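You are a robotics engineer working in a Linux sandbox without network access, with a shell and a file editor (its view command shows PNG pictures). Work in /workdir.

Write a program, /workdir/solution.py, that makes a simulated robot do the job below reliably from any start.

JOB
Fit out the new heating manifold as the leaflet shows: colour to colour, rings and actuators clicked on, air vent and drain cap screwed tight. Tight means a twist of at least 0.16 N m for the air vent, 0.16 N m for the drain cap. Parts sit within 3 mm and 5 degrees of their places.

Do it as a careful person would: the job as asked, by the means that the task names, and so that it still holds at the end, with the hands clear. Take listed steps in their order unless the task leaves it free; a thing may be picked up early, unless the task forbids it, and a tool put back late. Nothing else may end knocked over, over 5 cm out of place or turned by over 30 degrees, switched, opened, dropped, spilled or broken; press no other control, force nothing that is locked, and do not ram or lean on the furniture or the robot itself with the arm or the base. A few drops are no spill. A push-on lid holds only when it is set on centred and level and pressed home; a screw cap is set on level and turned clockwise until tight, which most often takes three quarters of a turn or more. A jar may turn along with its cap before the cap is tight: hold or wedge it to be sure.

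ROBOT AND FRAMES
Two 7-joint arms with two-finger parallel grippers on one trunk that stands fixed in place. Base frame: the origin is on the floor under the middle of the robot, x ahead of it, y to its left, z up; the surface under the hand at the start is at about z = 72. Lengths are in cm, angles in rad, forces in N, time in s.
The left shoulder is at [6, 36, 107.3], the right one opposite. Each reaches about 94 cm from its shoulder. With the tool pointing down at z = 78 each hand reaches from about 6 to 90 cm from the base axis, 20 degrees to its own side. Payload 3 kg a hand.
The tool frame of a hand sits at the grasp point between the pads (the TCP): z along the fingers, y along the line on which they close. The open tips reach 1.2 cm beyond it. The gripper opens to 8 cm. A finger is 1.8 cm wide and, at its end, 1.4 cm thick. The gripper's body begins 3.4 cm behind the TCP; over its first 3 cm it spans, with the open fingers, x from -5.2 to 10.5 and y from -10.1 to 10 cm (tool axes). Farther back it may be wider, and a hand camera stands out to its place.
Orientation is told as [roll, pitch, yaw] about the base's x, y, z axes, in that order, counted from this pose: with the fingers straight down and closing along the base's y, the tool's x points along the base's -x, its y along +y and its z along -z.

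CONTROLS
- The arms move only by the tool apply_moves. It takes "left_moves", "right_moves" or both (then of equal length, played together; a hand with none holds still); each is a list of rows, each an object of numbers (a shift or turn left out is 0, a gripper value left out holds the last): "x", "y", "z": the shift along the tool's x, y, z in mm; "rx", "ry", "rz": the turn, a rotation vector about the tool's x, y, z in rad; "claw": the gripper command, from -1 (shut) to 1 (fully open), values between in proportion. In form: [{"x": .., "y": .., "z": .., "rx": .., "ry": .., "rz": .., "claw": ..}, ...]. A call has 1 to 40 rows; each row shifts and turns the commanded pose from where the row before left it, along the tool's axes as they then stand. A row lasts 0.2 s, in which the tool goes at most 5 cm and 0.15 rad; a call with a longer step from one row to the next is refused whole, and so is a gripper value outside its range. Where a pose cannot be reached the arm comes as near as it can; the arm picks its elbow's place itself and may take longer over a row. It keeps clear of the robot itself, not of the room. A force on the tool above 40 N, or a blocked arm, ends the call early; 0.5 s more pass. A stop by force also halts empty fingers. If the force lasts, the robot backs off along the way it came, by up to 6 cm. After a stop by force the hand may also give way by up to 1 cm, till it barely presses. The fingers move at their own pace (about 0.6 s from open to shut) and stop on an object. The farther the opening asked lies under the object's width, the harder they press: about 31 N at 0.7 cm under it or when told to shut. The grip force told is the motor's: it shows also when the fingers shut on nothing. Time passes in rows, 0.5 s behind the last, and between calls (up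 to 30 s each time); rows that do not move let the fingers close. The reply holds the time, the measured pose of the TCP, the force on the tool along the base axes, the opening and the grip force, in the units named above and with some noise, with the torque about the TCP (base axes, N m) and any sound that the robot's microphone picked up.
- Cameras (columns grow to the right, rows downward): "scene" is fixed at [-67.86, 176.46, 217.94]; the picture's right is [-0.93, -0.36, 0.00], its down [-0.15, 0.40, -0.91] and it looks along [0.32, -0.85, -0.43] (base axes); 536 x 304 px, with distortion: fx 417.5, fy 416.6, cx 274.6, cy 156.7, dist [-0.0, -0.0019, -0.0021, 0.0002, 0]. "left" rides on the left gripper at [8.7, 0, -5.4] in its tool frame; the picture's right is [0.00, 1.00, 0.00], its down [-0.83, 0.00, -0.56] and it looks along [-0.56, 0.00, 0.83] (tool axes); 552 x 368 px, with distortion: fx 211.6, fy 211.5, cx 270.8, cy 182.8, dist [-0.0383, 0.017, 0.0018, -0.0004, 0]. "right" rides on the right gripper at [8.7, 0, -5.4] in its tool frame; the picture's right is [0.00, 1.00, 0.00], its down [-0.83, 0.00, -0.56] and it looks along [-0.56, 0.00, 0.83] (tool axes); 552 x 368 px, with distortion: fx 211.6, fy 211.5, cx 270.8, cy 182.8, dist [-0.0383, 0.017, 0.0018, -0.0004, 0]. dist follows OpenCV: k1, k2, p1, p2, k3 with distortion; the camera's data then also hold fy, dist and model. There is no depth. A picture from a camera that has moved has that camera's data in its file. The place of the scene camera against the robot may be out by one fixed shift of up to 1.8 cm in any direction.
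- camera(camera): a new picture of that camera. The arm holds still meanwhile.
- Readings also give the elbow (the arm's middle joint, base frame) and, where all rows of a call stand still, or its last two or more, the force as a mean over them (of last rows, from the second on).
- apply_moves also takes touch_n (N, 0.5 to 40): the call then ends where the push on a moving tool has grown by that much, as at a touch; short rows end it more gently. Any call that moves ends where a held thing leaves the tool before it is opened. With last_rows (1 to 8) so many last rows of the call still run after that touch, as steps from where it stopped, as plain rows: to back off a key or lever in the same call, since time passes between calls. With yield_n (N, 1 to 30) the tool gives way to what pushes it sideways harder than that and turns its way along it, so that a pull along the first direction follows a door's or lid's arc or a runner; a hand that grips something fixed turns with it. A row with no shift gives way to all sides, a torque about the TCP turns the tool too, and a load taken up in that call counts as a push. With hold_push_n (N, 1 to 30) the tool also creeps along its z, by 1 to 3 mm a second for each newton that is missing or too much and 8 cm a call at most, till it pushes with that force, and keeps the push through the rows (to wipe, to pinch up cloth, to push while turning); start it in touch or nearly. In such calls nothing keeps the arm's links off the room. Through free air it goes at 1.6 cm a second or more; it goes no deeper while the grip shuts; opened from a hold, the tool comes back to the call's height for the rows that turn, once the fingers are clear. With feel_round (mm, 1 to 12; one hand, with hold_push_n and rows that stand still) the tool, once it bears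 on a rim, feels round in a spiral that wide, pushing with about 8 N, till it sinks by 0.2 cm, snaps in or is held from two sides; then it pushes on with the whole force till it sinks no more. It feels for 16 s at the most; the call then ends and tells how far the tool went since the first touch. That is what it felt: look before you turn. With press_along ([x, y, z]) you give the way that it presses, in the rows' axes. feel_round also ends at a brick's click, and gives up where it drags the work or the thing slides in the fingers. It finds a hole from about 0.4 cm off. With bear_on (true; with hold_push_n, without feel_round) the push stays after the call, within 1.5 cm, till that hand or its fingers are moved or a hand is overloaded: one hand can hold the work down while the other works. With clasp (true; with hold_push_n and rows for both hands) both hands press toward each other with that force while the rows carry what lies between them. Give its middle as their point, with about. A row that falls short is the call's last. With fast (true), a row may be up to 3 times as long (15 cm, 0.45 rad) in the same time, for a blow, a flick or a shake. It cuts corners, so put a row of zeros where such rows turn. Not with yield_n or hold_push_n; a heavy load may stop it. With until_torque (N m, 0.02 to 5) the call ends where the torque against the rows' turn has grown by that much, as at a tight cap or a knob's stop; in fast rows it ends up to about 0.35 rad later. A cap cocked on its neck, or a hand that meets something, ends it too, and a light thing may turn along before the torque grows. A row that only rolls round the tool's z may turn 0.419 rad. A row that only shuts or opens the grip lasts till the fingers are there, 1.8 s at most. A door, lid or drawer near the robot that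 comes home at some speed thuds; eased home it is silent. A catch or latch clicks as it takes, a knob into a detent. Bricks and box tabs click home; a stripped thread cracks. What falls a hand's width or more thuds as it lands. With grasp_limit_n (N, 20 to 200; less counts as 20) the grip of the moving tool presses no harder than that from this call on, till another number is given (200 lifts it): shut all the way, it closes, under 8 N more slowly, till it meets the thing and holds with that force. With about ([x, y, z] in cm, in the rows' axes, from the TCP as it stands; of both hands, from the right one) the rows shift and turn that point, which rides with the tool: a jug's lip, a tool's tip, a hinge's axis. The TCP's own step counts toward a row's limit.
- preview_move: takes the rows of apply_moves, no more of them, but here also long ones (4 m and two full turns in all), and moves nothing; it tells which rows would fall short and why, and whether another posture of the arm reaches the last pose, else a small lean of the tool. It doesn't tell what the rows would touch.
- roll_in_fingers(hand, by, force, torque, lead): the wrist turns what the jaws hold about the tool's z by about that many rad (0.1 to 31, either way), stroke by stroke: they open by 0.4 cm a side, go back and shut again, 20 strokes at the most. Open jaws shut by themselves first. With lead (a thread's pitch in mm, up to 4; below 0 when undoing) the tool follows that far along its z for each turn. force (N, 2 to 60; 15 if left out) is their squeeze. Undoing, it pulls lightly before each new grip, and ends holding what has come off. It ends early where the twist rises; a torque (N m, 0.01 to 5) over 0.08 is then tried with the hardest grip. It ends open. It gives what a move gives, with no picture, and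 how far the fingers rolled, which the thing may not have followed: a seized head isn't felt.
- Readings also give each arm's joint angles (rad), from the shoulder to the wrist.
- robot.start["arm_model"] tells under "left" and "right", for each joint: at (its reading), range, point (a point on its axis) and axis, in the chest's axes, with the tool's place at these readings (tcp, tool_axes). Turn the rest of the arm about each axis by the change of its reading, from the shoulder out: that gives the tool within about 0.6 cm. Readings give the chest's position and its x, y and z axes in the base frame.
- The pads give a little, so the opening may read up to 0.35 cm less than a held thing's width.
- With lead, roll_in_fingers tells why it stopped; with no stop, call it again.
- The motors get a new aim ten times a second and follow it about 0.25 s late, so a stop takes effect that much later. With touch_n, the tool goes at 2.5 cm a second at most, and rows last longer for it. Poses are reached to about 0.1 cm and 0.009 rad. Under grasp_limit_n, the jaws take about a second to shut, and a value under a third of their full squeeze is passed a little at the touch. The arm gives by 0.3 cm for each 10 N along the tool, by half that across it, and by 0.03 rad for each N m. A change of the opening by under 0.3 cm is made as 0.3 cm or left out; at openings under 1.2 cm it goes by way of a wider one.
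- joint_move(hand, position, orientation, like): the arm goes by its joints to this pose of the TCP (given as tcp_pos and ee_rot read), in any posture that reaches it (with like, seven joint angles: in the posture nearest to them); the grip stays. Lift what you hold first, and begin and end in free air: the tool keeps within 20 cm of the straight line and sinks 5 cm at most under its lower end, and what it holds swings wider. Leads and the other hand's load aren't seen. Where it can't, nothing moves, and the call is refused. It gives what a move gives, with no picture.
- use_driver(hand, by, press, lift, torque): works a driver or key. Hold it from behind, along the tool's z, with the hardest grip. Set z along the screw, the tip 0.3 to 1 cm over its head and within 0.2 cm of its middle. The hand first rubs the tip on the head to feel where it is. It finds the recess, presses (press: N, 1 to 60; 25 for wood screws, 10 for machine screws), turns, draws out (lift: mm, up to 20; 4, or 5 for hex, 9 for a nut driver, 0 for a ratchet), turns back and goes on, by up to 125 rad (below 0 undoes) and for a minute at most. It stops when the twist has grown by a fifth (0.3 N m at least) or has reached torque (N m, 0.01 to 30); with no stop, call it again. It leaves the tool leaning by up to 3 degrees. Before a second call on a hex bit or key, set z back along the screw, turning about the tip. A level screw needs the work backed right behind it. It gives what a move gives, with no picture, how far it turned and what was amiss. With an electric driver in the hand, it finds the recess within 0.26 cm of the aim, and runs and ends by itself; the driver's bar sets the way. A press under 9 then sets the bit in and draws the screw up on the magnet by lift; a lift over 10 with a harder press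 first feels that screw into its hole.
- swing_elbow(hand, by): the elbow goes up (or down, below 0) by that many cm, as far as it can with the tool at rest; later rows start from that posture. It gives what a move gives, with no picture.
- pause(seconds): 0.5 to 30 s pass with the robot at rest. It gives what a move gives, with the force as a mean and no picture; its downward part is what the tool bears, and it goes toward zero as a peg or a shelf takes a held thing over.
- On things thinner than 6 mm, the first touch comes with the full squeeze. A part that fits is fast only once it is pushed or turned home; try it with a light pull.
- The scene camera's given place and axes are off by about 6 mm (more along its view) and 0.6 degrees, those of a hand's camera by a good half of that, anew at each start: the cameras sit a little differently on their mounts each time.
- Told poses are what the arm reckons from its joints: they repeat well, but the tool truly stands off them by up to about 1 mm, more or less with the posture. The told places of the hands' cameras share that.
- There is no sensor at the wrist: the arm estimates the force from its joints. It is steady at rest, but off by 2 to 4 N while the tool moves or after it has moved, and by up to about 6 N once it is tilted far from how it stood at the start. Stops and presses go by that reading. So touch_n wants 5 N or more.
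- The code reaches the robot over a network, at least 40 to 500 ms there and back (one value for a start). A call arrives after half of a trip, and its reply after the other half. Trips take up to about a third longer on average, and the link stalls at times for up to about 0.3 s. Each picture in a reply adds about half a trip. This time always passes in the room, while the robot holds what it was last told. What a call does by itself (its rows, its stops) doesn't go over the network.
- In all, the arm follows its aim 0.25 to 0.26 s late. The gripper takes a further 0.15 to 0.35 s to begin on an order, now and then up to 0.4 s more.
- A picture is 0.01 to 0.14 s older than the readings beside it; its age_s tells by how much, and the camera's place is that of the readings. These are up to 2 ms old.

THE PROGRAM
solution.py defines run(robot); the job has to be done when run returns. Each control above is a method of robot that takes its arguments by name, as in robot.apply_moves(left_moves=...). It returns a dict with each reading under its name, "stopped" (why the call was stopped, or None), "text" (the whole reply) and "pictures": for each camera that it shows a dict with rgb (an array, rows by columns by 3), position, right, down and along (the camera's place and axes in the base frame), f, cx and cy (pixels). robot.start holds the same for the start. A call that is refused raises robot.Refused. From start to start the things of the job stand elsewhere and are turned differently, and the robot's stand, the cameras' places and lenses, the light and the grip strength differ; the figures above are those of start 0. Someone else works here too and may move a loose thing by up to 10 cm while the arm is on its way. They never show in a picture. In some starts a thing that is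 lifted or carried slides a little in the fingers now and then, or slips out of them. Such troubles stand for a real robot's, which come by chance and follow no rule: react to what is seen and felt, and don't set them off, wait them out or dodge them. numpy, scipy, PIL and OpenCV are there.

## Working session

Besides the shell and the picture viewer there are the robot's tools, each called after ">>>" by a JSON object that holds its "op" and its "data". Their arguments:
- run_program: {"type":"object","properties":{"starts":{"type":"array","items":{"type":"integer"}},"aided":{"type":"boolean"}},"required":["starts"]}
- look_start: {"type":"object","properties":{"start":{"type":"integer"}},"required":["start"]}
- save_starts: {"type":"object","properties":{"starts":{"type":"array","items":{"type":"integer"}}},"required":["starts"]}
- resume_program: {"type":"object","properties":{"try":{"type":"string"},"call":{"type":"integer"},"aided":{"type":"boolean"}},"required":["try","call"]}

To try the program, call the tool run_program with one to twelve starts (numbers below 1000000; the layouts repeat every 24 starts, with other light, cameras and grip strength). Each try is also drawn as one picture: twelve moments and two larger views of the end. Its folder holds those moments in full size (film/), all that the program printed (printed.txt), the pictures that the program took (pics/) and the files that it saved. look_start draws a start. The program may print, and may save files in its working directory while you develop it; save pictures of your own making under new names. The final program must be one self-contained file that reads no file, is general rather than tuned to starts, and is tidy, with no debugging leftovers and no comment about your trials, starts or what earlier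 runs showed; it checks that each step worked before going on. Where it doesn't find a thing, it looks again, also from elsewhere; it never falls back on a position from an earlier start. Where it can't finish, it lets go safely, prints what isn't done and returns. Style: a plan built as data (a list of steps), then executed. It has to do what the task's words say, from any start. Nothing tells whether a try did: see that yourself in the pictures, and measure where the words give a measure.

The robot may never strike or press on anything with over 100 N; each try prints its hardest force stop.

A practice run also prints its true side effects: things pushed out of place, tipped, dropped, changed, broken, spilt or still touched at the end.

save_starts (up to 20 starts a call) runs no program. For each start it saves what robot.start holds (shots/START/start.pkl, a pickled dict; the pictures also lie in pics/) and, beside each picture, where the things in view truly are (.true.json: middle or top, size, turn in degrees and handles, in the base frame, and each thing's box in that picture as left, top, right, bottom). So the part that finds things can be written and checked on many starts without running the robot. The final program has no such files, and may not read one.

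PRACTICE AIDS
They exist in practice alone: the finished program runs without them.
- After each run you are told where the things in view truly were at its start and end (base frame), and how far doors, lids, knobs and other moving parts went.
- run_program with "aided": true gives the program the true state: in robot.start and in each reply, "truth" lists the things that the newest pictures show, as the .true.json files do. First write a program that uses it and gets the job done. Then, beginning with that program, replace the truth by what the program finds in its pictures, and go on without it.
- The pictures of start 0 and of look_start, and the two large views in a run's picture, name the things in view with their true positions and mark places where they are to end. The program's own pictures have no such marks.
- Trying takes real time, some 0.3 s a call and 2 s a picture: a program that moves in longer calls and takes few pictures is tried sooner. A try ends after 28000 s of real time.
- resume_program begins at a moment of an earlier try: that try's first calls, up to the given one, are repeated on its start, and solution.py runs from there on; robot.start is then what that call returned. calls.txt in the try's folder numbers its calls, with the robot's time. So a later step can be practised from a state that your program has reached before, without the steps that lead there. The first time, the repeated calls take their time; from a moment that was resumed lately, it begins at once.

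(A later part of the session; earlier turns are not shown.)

>>> {"op": "run_program", "data": {"starts": [1], "aided": true}}

```text
start 1: the program ran to its end; ended at 16 s after 18 calls; force stops 0; side effects: none; picture: runs/003_start1/film.png
truly, at the start (base frame, cm): valve insert middle [66.6, 23.8, 74.4], turned -99.0 degrees; flow meter middle [65.4, -32.8, 75.7], turned 108.0 degrees; valve insert middle [71.3, 26.8, 74.4], turned 147.0 degrees; flow meter middle [71.4, -23.0, 75.7], turned -90.0 degrees; valve insert middle [79.1, 26.4, 74.4], turned -4.0 degrees; flow meter middle [76.3, -25.5, 75.7], turned 64.0 degrees; valve insert middle [83.1, 24.1, 74.4], turned 56.0 degrees; flow meter middle [85.0, -23.0, 75.7], turned -90.0 degrees; blue thermometer middle [61.9, 18.8, 74.3], turned -89.0 degrees; red thermometer middle [78.5, 38.5, 74.3], turned -24.0 degrees; red actuator middle [78.2, -36.6, 75.5], turned -90.0 degrees; locking ring middle [62.4, 31.2, 73.7], turned 44.0 degrees; yellow actuator middle [64.0, -8.7, 74.8], turned 101.0 degrees; locking ring middle [90.2, 25.1, 73.3], turned -119.0 degrees; green actuator middle [85.0, -36.6, 75.5], turned -90.0 degrees; locking ring middle [79.9, 31.1, 73.7], turned 14.0 degrees
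truly, at the end (base frame, cm): valve insert middle [66.6, 23.8, 74.4], turned -99.0 degrees; flow meter middle [65.4, -32.8, 75.7], turned 108.0 degrees; valve insert middle [71.3, 26.8, 74.4], turned 147.0 degrees; flow meter middle [71.4, -23.0, 75.7], turned -90.0 degrees; valve insert middle [79.1, 26.4, 74.4], turned -4.0 degrees; flow meter middle [76.3, -25.5, 75.7], turned 64.0 degrees; valve insert middle [83.1, 24.1, 74.4], turned 56.0 degrees; flow meter middle [85.0, -23.0, 75.7], turned -90.0 degrees; blue thermometer middle [61.9, 18.8, 74.3], turned -89.0 degrees; red thermometer middle [78.5, 38.5, 74.3], turned -24.0 degrees; red actuator middle [78.2, -36.6, 75.5], turned -90.0 degrees; locking ring middle [62.4, 31.2, 73.7], turned 44.0 degrees; yellow actuator middle [64.0, -8.7, 74.8], turned 101.0 degrees; locking ring middle [90.2, 25.1, 73.3], turned -119.0 degrees; green actuator middle [85.0, -36.6, 75.5], turned -90.0 degrees; locking ring middle [79.9, 31.1, 73.7], turned 14.0 degrees
'centre': [78.5, 38.5, 74.3], 'size': [3.6, 3.6, 2.8], 'yaw': -24.0, 'tilt': 0, 'foot_top_z': [72.9, 75.7]}, {'name': 'red actuator', 'centre': [78.2, -36.6, 75.5], 'size': [3.8, 3.8, 5.2], 'yaw': -90.0, 'tilt': 0, 'foot_top_z': [72.9, 78.1]}, {'name': 'locking ring', 'centre': [62.4, 31.2, 73.7], 'size': [3.0, 2.8, 1.6], 'yaw': 44.0, 'tilt': 0, 'foot_top_z': [72.9, 74.5]}, {'name': 'yellow actuator', 'centre': [64.0, -8.7, 74.8], 'size': [3.8, 3.8, 5.2], 'yaw': 101.0, 'tilt': 90, 'foot_top_z': [72.9, 76.7]}, {'name': 'locking ring', 'centre': [90.2, 25.1, 73.3], 'size': [3.0, 2.8, 1.6], 'yaw': -119.0, 'tilt': 22, 'foot_top_z': [71.8, 74.8]}, {'name': 'green actuator', 'centre': [85.0, -36.6, 75.5], 'size': [3.8, 3.8, 5.2], 'yaw': -90.0, 'tilt': 0, 'foot_top_z':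 [72.9, 78.1]}, {'name': 'locking ring', 'centre': [79.9, 31.1, 73.7], 'size': [3.0, 2.8, 1.6], 'yaw': 14.0, 'tilt': 0, 'foot_top_z': [72.9, 74.5]}]
go right [ 70 -10 106] -> [ 69.98  -9.97 105.98] [-0.002, -0.297, 0.0] None []
t: 1.4
left_tcp_pos: [55.66, 23.63, 105.6]
left_ee_rot: [0.002, 0.0, -0.002]
left_ft_force: [0.7, 0.4, 0.7]
left_torque: [0.03, 0.11, 0.03]
left_gripper_width: 8.01
left_finger_force: 0.0
left_joint angles: [0.155, -0.091, 0.087, 2.215, 0.009, 1.018, 0.236]
left_elbow: [11.21, 34.5, 139.49]
right_tcp_pos: [69.98, -9.97, 105.98]
right_ee_rot: [-0.002, -0.297, 0.0]
right_ft_force: [-1.1, 1.3, -0.7]
right_torque: [-0.02, -0.29, -0.1]
right_gripper_width: 8.01
right_finger_force: 0.0
right_joint angles: [0.312, 0.311, 0.105, 1.766, -0.209, 0.803, 0.534]
right_elbow: [22.3, -29.8, 134.88]
right joints allow a turn about the tool's z of: [1.571, -4.363]
chest position: [-0.0, -0.01, 107.3]
chest axes: [[1.0, -0.0001, -0.0001], [0.0001, 1.0, 0.0], [0.0001, 0.0, 1.0]]
head pan, tilt: [-0.054, 0.782]
taken
dict_keys(['stopped', 'text', 'taken', 'truth', 'pictures'])
go right [ 84  -6 100] -> [ 83.93  -5.97 100.25] [-0.002, -0.45, 0.0] None []
go right [ 84   6 100] -> [83.87  4.07 99.9 ] [-0.002, -0.454, 0.0] None []
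go right [ 90   7 102] -> [83.89  4.03 99.93] [0.0, -0.454, -0.001] None []
go right [ 90  -7 102] -> [ 89.31  -6.12 101.7 ] [0.007, -0.494, 0.0] None []
go right [86 -7 90] -> [86.07 -7.02 90.01] [-0.004, -0.506, 0.003] None []
go right [86  7 90] -> [85.96  2.28 89.99] [-0.003, -0.499, 0.004] None []
go right [72  0 90] -> [7.203e+01 7.000e-02 8.989e+01] [0.004, 0.002, -0.005] None []
go right [72  0 92] -> [7.193e+01 4.000e-02 9.114e+01] [0.004, 0.279, -0.002] None []
```

```bash
cd /workdir; ls -R runs/003_start1 | head -60; cat runs/003_start1/calls.txt; head -c 1500 runs/003_start1/printed.txt; python3 -c "
import pickle,cv2,numpy as np,glob
fs=sorted(glob.glob('runs/003_start1/**/l?.pkl',recursive=True)); print(fs)
for i,f in enumerate(fs):
    d=pickle.load(open(f,'rb'))
    cv2.imwrite(f'tmp/l{i}.png',cv2.resize(cv2.rotate(d['pic']['rgb'],cv2.ROTATE_180)[:,:,::-1],None,fx=3,fy=3,interpolation=cv2.INTER_CUBIC))
    print([t['name'] for t in d['truth']])
"
```

```text
runs/003_start1:
calls.txt
film
film.png
l0.pkl
l1.pkl
l2.pkl
l3.pkl
l4.pkl
l5.pkl
l6.pkl
l7.pkl
l8.pkl
pics
printed.txt
solution.py

runs/003_start1/film:
00_0s.png
01_0s.png
02_6s.png
03_6s.png
04_6s.png
05_6s.png
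06_11s.png
07_11s.png
08_11s.png
09_11s.png
10_16s.png
11_16s.png

runs/003_start1/pics:
000_left.json
000_left.png
000_right.json
000_right.png
000_scene.json
000_scene.png
002_right.json
002_right.png
004_right.json
004_right.png
006_right.json
006_right.png
009_right.json
009_right.png
011_right.json
011_right.png
013_right.json
013_right.png
016_right.json
016_right.png
018_right.json
018_right.png
020_right.json
020_right.png
1 1.4 s apply_moves
2 1.6 s camera
3 3.1 s apply_moves
4 3.2 s camera
5 4.7 s apply_moves
6 4.9 s camera
7 5.8 s apply_moves
8 6.0 s camera
9 7.5 s apply_moves
10 7.7 s camera
11 9.3 s apply_moves
12 9.5 s camera
13 11.0 s apply_moves
14 11.1 s camera
15 13.6 s apply_moves
16 13.8 s camera
17 15.3 s apply_moves
18 15.5 s camera
['Refused', 'start']
dict_keys(['stopped', 'text', 't', 'left_tcp_pos', 'left_ee_rot', 'left_ft_force', 'left_torque', 'left_gripper_width', 'left_finger_force', 'left_joint angles', 'left_elbow', 'right_tcp_pos', 'right_ee_rot', 'right_ft_force', 'right_torque', 'right_gripper_width', 'right_finger_force', 'right_joint angles', 'right_elbow', 'chest position', 'chest axes', 'head pan, tilt', 'truth', 'pictures', 'arm_model'])
[{'name': 'valve insert', 'centre': [66.6, 23.8, 74.4], 'size': [2.0, 2.4, 3.1], 'yaw': -99.0, 'tilt': 0, 'foot_top_z': [72.9, 76.0]}, {'name': 'flow meter', 'centre': [65.4, -32.8, 75.7], 'size': [2.1, 2.1, 5.7], 'yaw': 108.0, 'tilt': 0, 'foot_top_z': [72.9, 78.6]}, {'name': 'valve insert', 'centre': [71.3, 26.8, 74.4], 'size': [2.0, 2.4, 3.1], 'yaw': 147.0, 'tilt': 0, 'foot_top_z': [72.9, 76.0]}, {'name': 'flow meter', 'centre': [71.4, -23.0, 75.7], 'size': [2.1, 2.1, 5.7], 'yaw': -90.0, 'tilt': 0, 'foot_top_z': [72.9, 78.6]}, {'name': 'valve insert', 'centre': [79.1, 26.4, 74.4], 'size': [2.0, 2.4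, 3.1], 'yaw': -4.0, 'tilt': 0, 'foot_top_z': [72.9, 76.0]}, {'name': 'flow meter', 'centre': [76.3, -25.5, 75.7], 'size': [2.1, 2.1, 5.7], 'yaw': 64.0, 'tilt': 0, 'foot_top_z': [72.9, 78.6]}, {'name': 'valve insert', 'centre': [83.1, 24.1, 74.4], 'size': [2.0, 2.4, 3.1], 'yaw': 56.0, 'tilt': 0, 'foot_top_z': [72.9, 76.0]}, {'name': 'flow meter', 'centre': [85.0, -23.0, 75.7], 'size': [2.1, 2.1, 5.7], 'yaw': -90.0, 'tilt': 0, 'foot_top_z': [72.9, 78.6]}, {'n['runs/003_start1/l0.pkl', 'runs/003_start1/l1.pkl', 'runs/003_start1/l2.pkl', 'runs/003_start1/l3.pkl', 'runs/003_start1/l4.pkl', 'runs/003_start1/l5.pkl', 'runs/003_start1/l6.pkl', 'runs/003_start1/l7.pkl', 'runs/003_start1/l8.pkl']
['valve insert', 'flow meter', 'valve insert', 'flow meter', 'valve insert', 'flow meter', 'valve insert', 'flow meter', 'blue thermometer', 'red thermometer', 'red actuator', 'locking ring', 'yellow actuator', 'locking ring', 'green actuator', 'locking ring']
['valve insert', 'flow meter', 'valve insert', 'flow meter', 'valve insert', 'flow meter', 'valve insert', 'flow meter', 'blue thermometer', 'red thermometer', 'red actuator', 'locking ring', 'yellow actuator', 'locking ring', 'green actuator', 'locking ring']
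['valve insert', 'flow meter', 'valve insert', 'flow meter', 'valve insert', 'flow meter', 'valve insert', 'flow meter', 'blue thermometer', 'red thermometer', 'red actuator', 'locking ring', 'yellow actuator', 'locking ring', 'green actuator', 'locking ring']
['valve insert', 'flow meter', 'valve insert', 'flow meter', 'valve insert', 'flow meter', 'valve insert', 'flow meter', 'blue thermometer', 'red thermometer', 'red actuator', 'locking ring', 'yellow actuator', 'locking ring', 'green actuator', 'locking ring']
['valve insert', 'flow meter', 'valve insert', 'flow meter', 'valve insert', 'flow meter', 'valve insert', 'flow meter', 'blue thermometer', 'red thermometer', 'red actuator', 'locking ring', 'yellow actuator', 'locking ring', 'green actuator', 'locking ring']
['valve insert', 'flow meter', 'valve insert', 'flow meter', 'valve insert', 'flow meter', 'valve insert', 'flow meter', 'blue thermometer', 'red thermometer', 'red actuator', 'locking ring', 'yellow actuator', 'locking ring', 'green actuator', 'locking ring']
['valve insert', 'flow meter', 'valve insert', 'flow meter', 'valve insert', 'flow meter', 'valve insert', 'flow meter', 'blue thermometer', 'red thermometer', 'red actuator', 'locking ring', 'yellow actuator', 'locking ring', 'green actuator', 'locking ring']
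['valve insert', 'flow meter', 'valve insert', 'flow meter', 'valve insert', 'flow meter', 'valve insert', 'flow meter', 'blue thermometer', 'red thermometer', 'red actuator', 'locking ring', 'yellow actuator', 'locking ring', 'green actuator', 'locking ring']
['valve insert', 'flow meter', 'valve insert', 'flow meter', 'valve insert', 'flow meter', 'valve insert', 'flow meter', 'blue thermometer', 'red thermometer', 'red actuator', 'locking ring', 'yellow actuator', 'locking ring', 'green actuator', 'locking ring']
```

View /workdir/runs/003_start1/film.png

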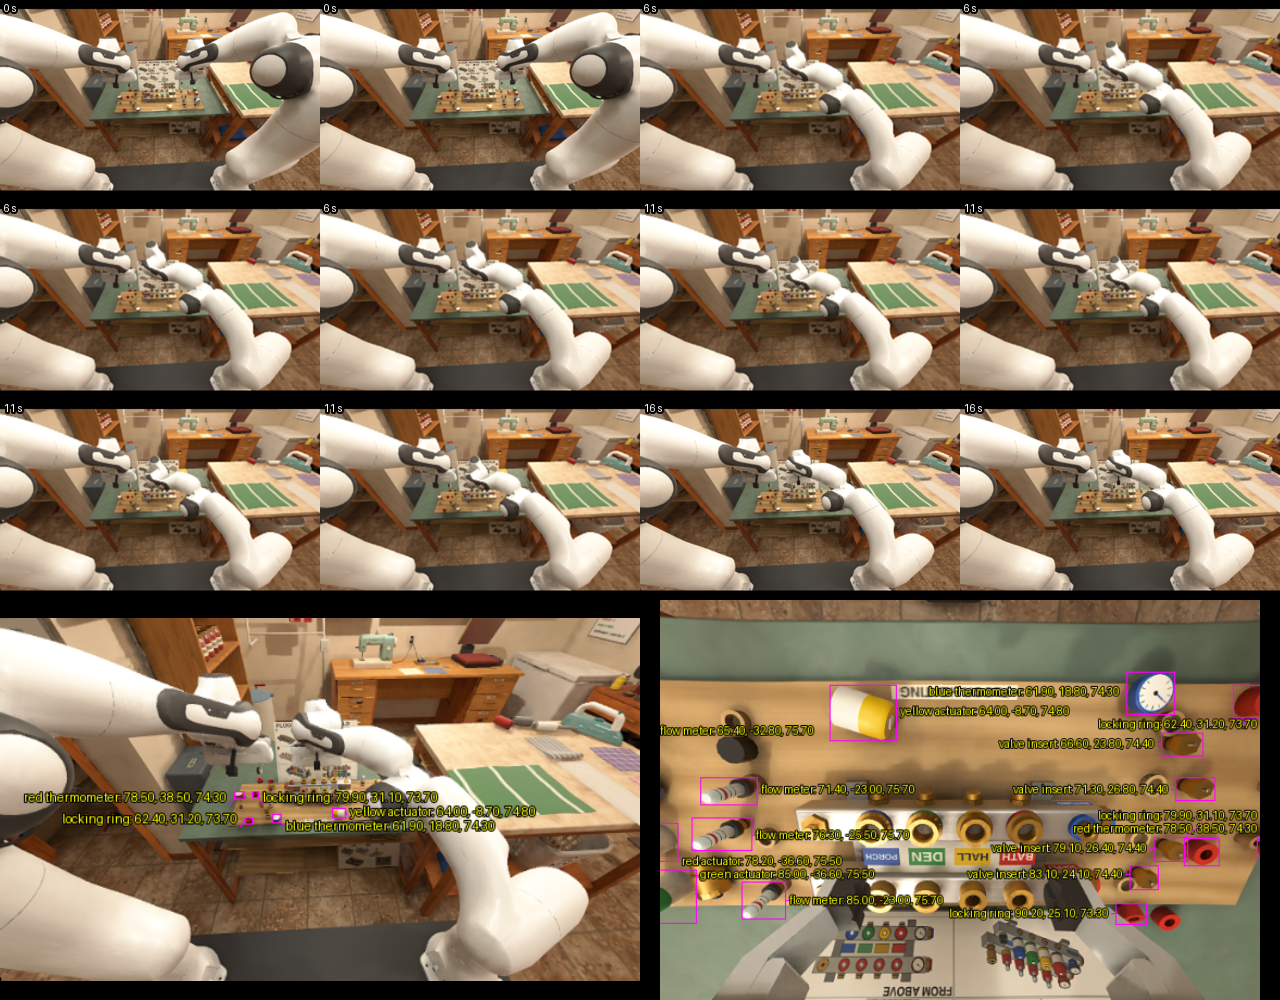

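View /workdir/tmp/l1.png

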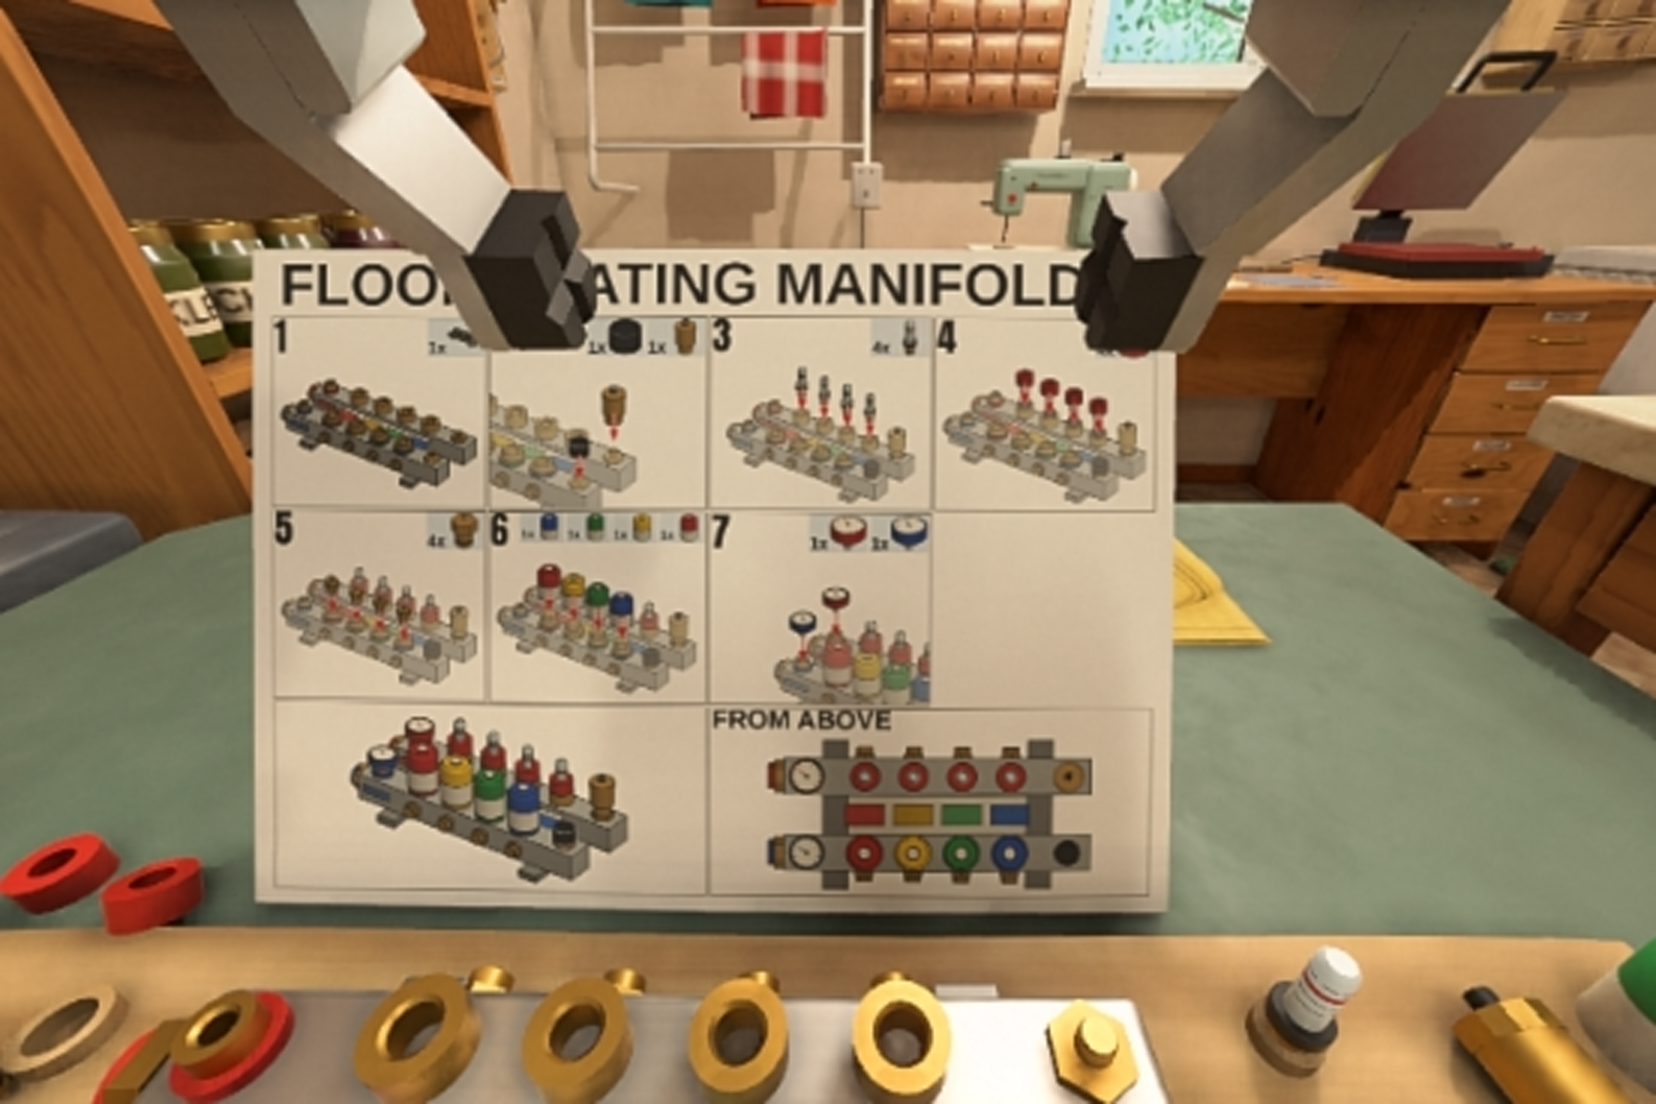

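View /workdir/tmp/l5.png

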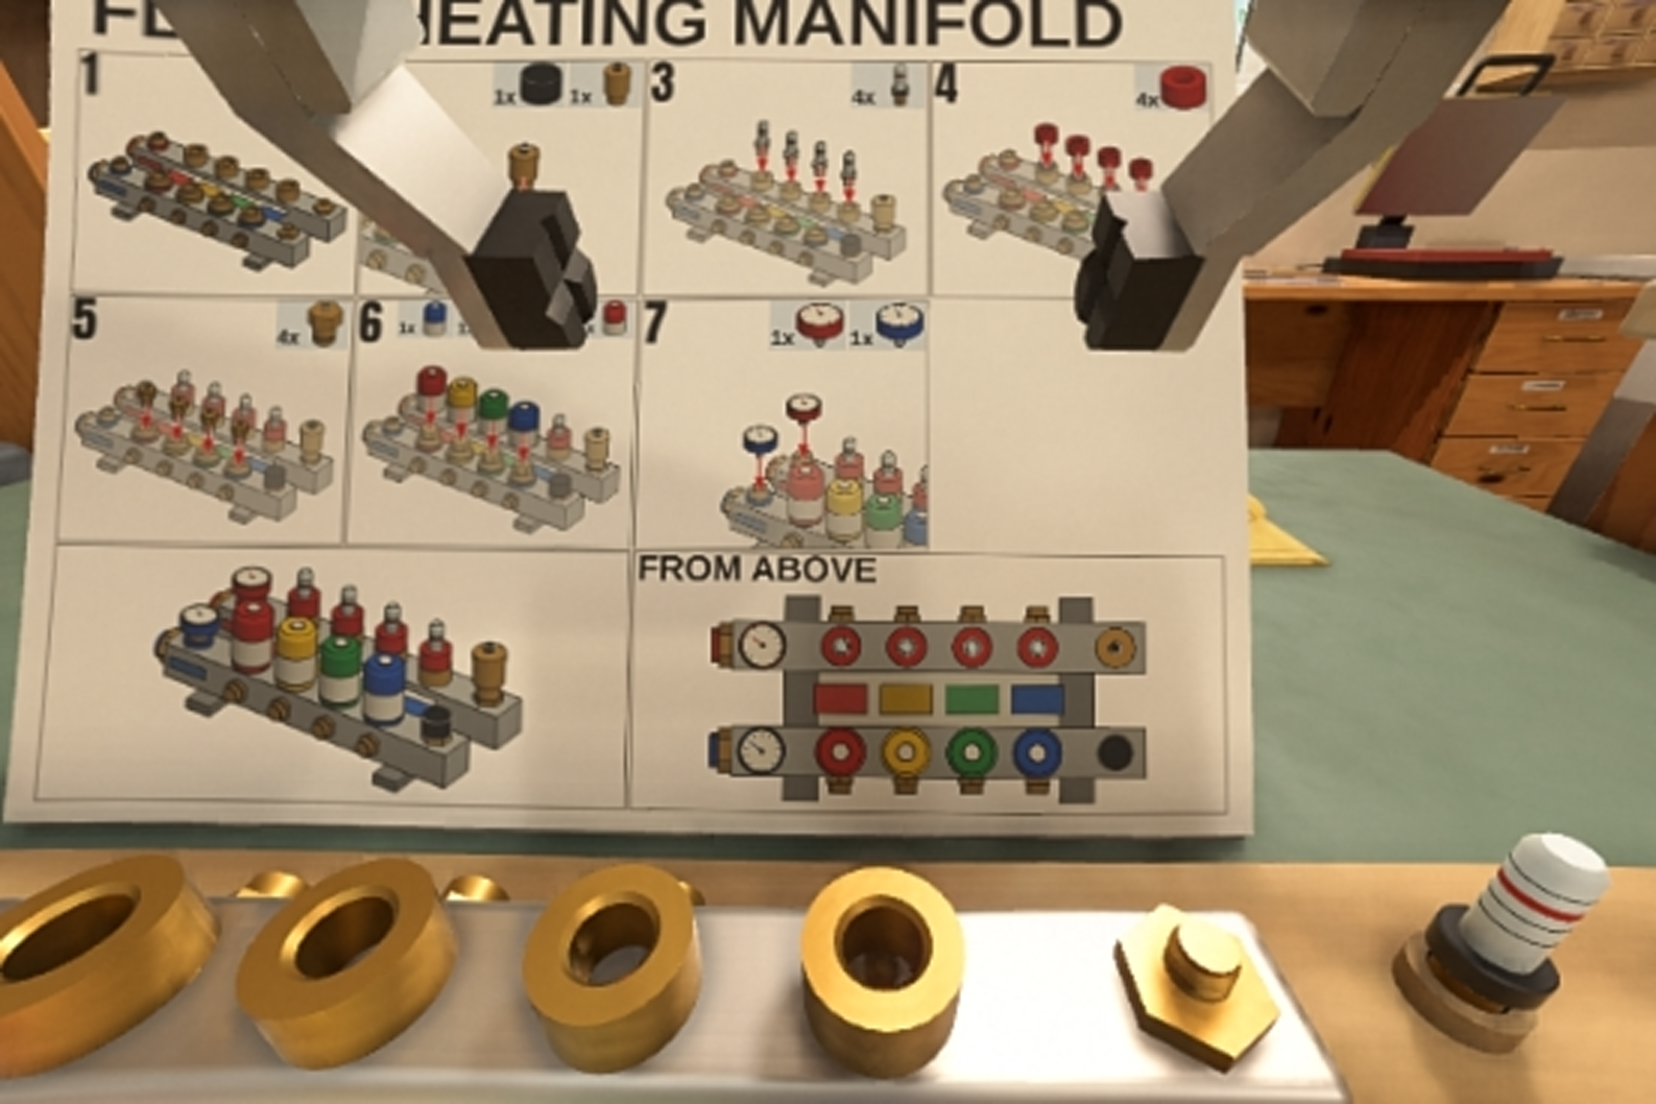

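View /workdir/tmp/l7.png

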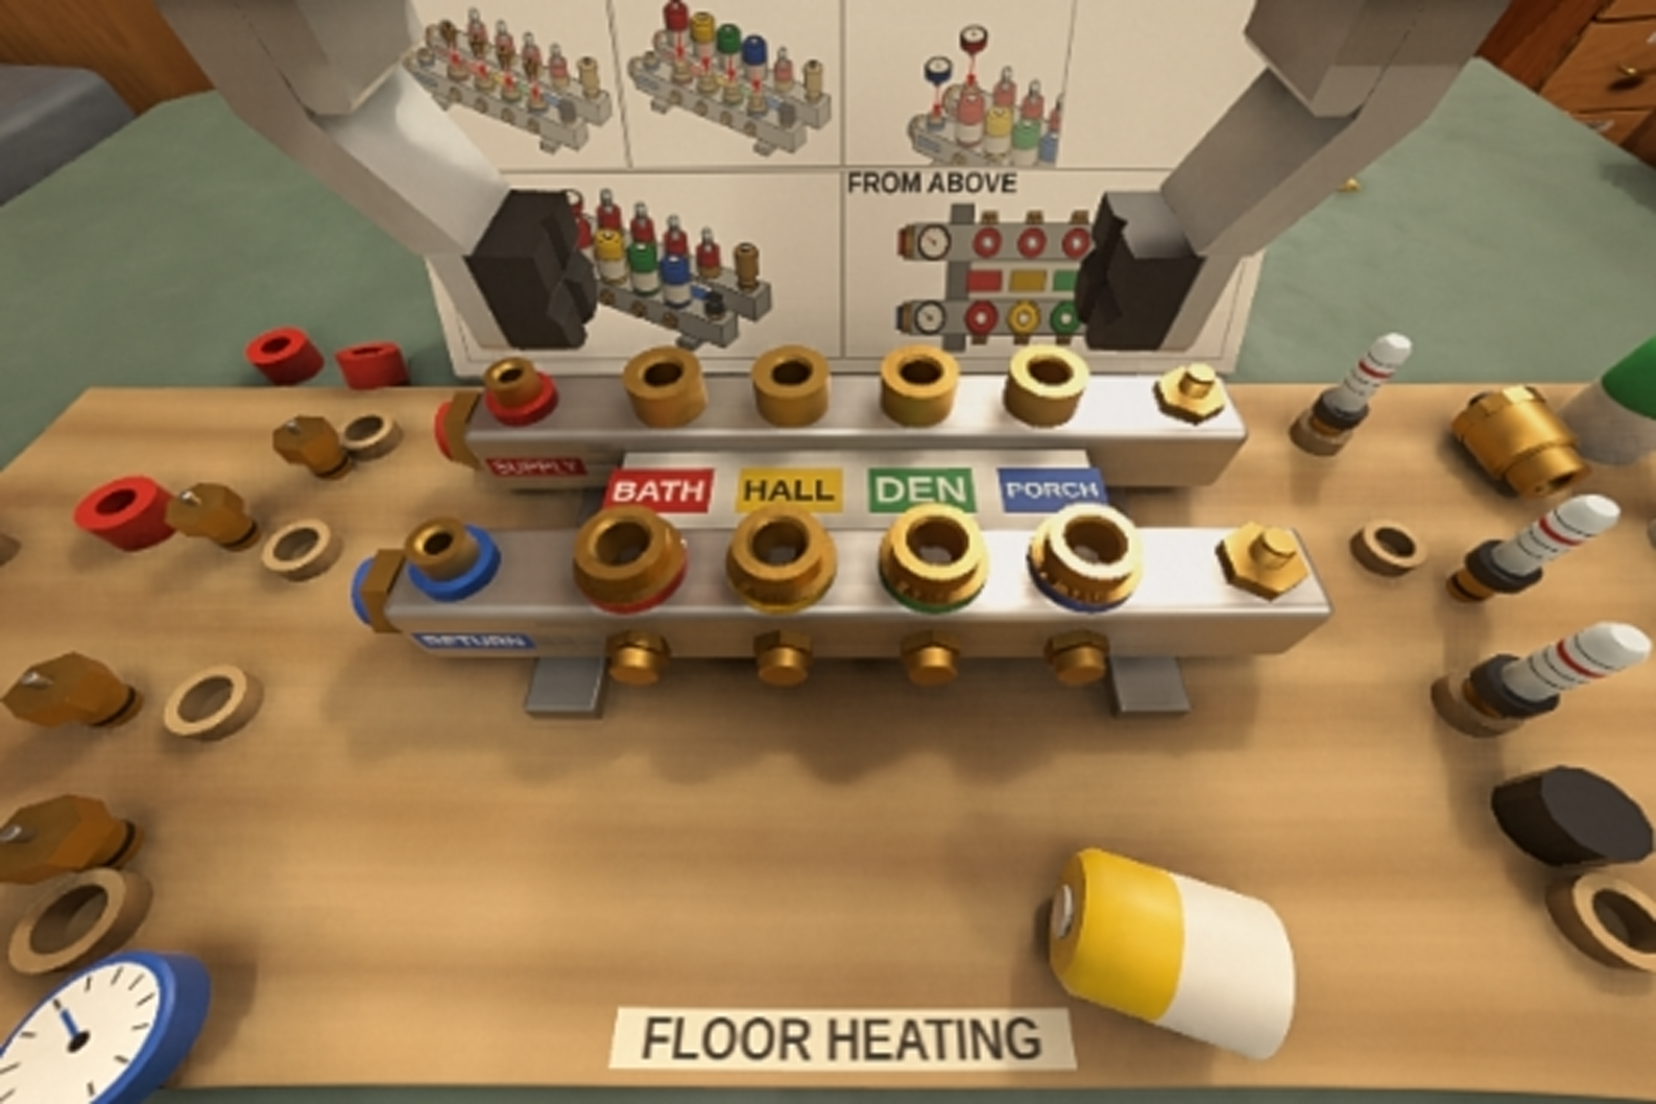

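```bash
cd /workdir; python3 -c "
import json,pickle,cv2,numpy as np,collections
st=collections.defaultdict(list)
for s in range(20):
    d=json.load(open(f'shots/{s}/pics/000_right.true.json'))
    odd=[(x['name'],x['centre'],x['tilt'],x['yaw']) for x in d['things'] if (x['tilt']>2 and not ('actuator' in x['name'] and x['tilt']==90 and x['centre'][2]==74.8)) or x['foot_top_z'][0]<72.3 ]
    print(s,odd)
    for x in d['things']: st[x['name']].append(x['centre']+[x['tilt']])
for k,v in st.items():
    v=np.array(v); print(k,len(v),v.min(0),v.max(0),(v[:,3]>5).sum())
ims=[]
for s in range(20):
    d=pickle.load(open(f'shots/{s}/start.pkl','rb'))
    row=[]
    out=np.zeros((42*8,112*8,3),np.uint8)
    X,Y=np.meshgrid(97-np.arange(42*8)/8,56-np.arange(112*8)/8,indexing='ij')
    for c in ['left','right']:
        p=d['pictures'][c]
        P=np.stack([X,Y,np.full_like(X,74)],-1)-p['position']
        z=P@p['along']; x=P@p['right']/z; y=P@p['down']/z
        k=p['dist']; r2=x*x+y*y; f=1+k[0]*r2+k[1]*r2*r2
        u=p['f']*x*f+p['cx']; v=p['fy']*y*f+p['cy']
        im=cv2.remap(p['rgb'],u.astype('f4'),v.astype('f4'),cv2.INTER_CUBIC)
        m=(Y>8) if c=='left' else (Y<=8)
        out[m]=im[m]
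    cv2.putText(out,str(s),(5,30),0,1,(255,255,255),2)
    ims.append(out)
for k in range(2):
    cv2.imwrite(f'tmp/o{k}.png',np.vstack([np.hstack(ims[10*k+2*i:10*k+2*i+2]) for i in range(5)])[:,:,::-1])
"
```

```text
0 [('locking ring', [90.8, 19.0, 72.8], 0, 95.0)]
1 [('locking ring', [90.2, 25.1, 73.3], 22, -119.0)]
2 [('valve insert', [91.9, 35.5, 73.5], 0, 86.0)]
3 [('red thermometer', [85.3, 48.0, 73.4], 0, -143.0)]
4 [('valve insert', [90.6, 26.5, 73.0], 80, 96.0), ('red thermometer', [83.5, 47.0, 73.4], 0, 150.0)]
5 [('red thermometer', [76.6, 43.6, 73.4], 0, -119.0)]
6 [('valve insert', [91.5, 33.9, 73.5], 0, 136.0)]
7 [('valve insert', [91.3, 24.4, 73.5], 0, -46.0), ('valve insert', [90.2, 19.7, 73.5], 0, -172.0), ('red thermometer', [77.6, 40.9, 73.4], 0, 132.0)]
8 [('valve insert', [91.4, 27.2, 73.5], 0, -123.0), ('red thermometer', [79.8, 40.1, 73.4], 0, 28.0)]
9 [('red thermometer', [75.5, 42.2, 73.8], 90, -177.0)]
10 [('valve insert', [90.6, 29.4, 73.0], 81, 177.0), ('red thermometer', [76.9, 46.9, 73.4], 0, -155.0)]
11 [('valve insert', [91.5, 25.5, 73.5], 0, 75.0), ('valve insert', [92.3, 28.7, 73.0], 80, 162.0), ('red thermometer', [82.7, 44.5, 73.4], 0, -153.0)]
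12 [('valve insert', [92.7, 36.3, 73.5], 0, -120.0), ('red thermometer', [82.5, 55.5, 73.4], 0, 1.0)]
13 [('valve insert', [92.0, 34.5, 73.5], 0, -93.0), ('red thermometer', [83.6, 45.4, 73.4], 22, 80.0)]
14 [('valve insert', [91.8, 25.2, 73.5], 0, -25.0), ('red thermometer', [80.7, 47.8, 73.4], 0, -100.0)]
15 [('valve insert', [91.4, 31.2, 73.5], 0, 67.0), ('red thermometer', [78.1, 46.5, 73.8], 90, -173.0)]
16 [('valve insert', [92.5, 24.3, 73.0], 80, 27.0), ('red thermometer', [84.1, 40.1, 73.4], 0, -70.0)]
17 [('valve insert', [91.0, 30.2, 73.5], 0, -115.0), ('locking ring', [91.6, 37.0, 72.8], 0, 38.0)]
18 [('red thermometer', [77.7, 45.1, 73.4], 0, -173.0)]
19 [('valve insert', [91.8, 24.4, 73.5], 0, 163.0), ('red thermometer', [75.9, 40.1, 73.4], 0, -5.0)]
valve insert 80 [62.4 16.3 73.   0. ] [92.7 39.9 74.4 81. ] 4
flow meter 80 [ 60.9 -32.8  75.7   0. ] [87.1  2.8 75.7  0. ] 0
blue thermometer 20 [60.8  7.4 74.3  0. ] [88.3 44.9 74.3  0. ] 0
red thermometer 20 [74.1 32.8 73.4  0. ] [85.3 55.5 74.3 90. ] 3
red actuator 20 [ 67.3 -41.6  74.8   0. ] [ 80.5 -26.6  75.5  90. ] 10
locking ring 60 [62.2 15.8 72.8  0. ] [91.6 41.4 73.7 22. ] 1
yellow actuator 20 [ 61.1 -37.1  74.8  90. ] [65.8 -3.3 74.8 90. ] 20
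green actuator 20 [ 67.7 -41.6  74.8   0. ] [ 85.  -22.7  75.5  90. ] 10
```

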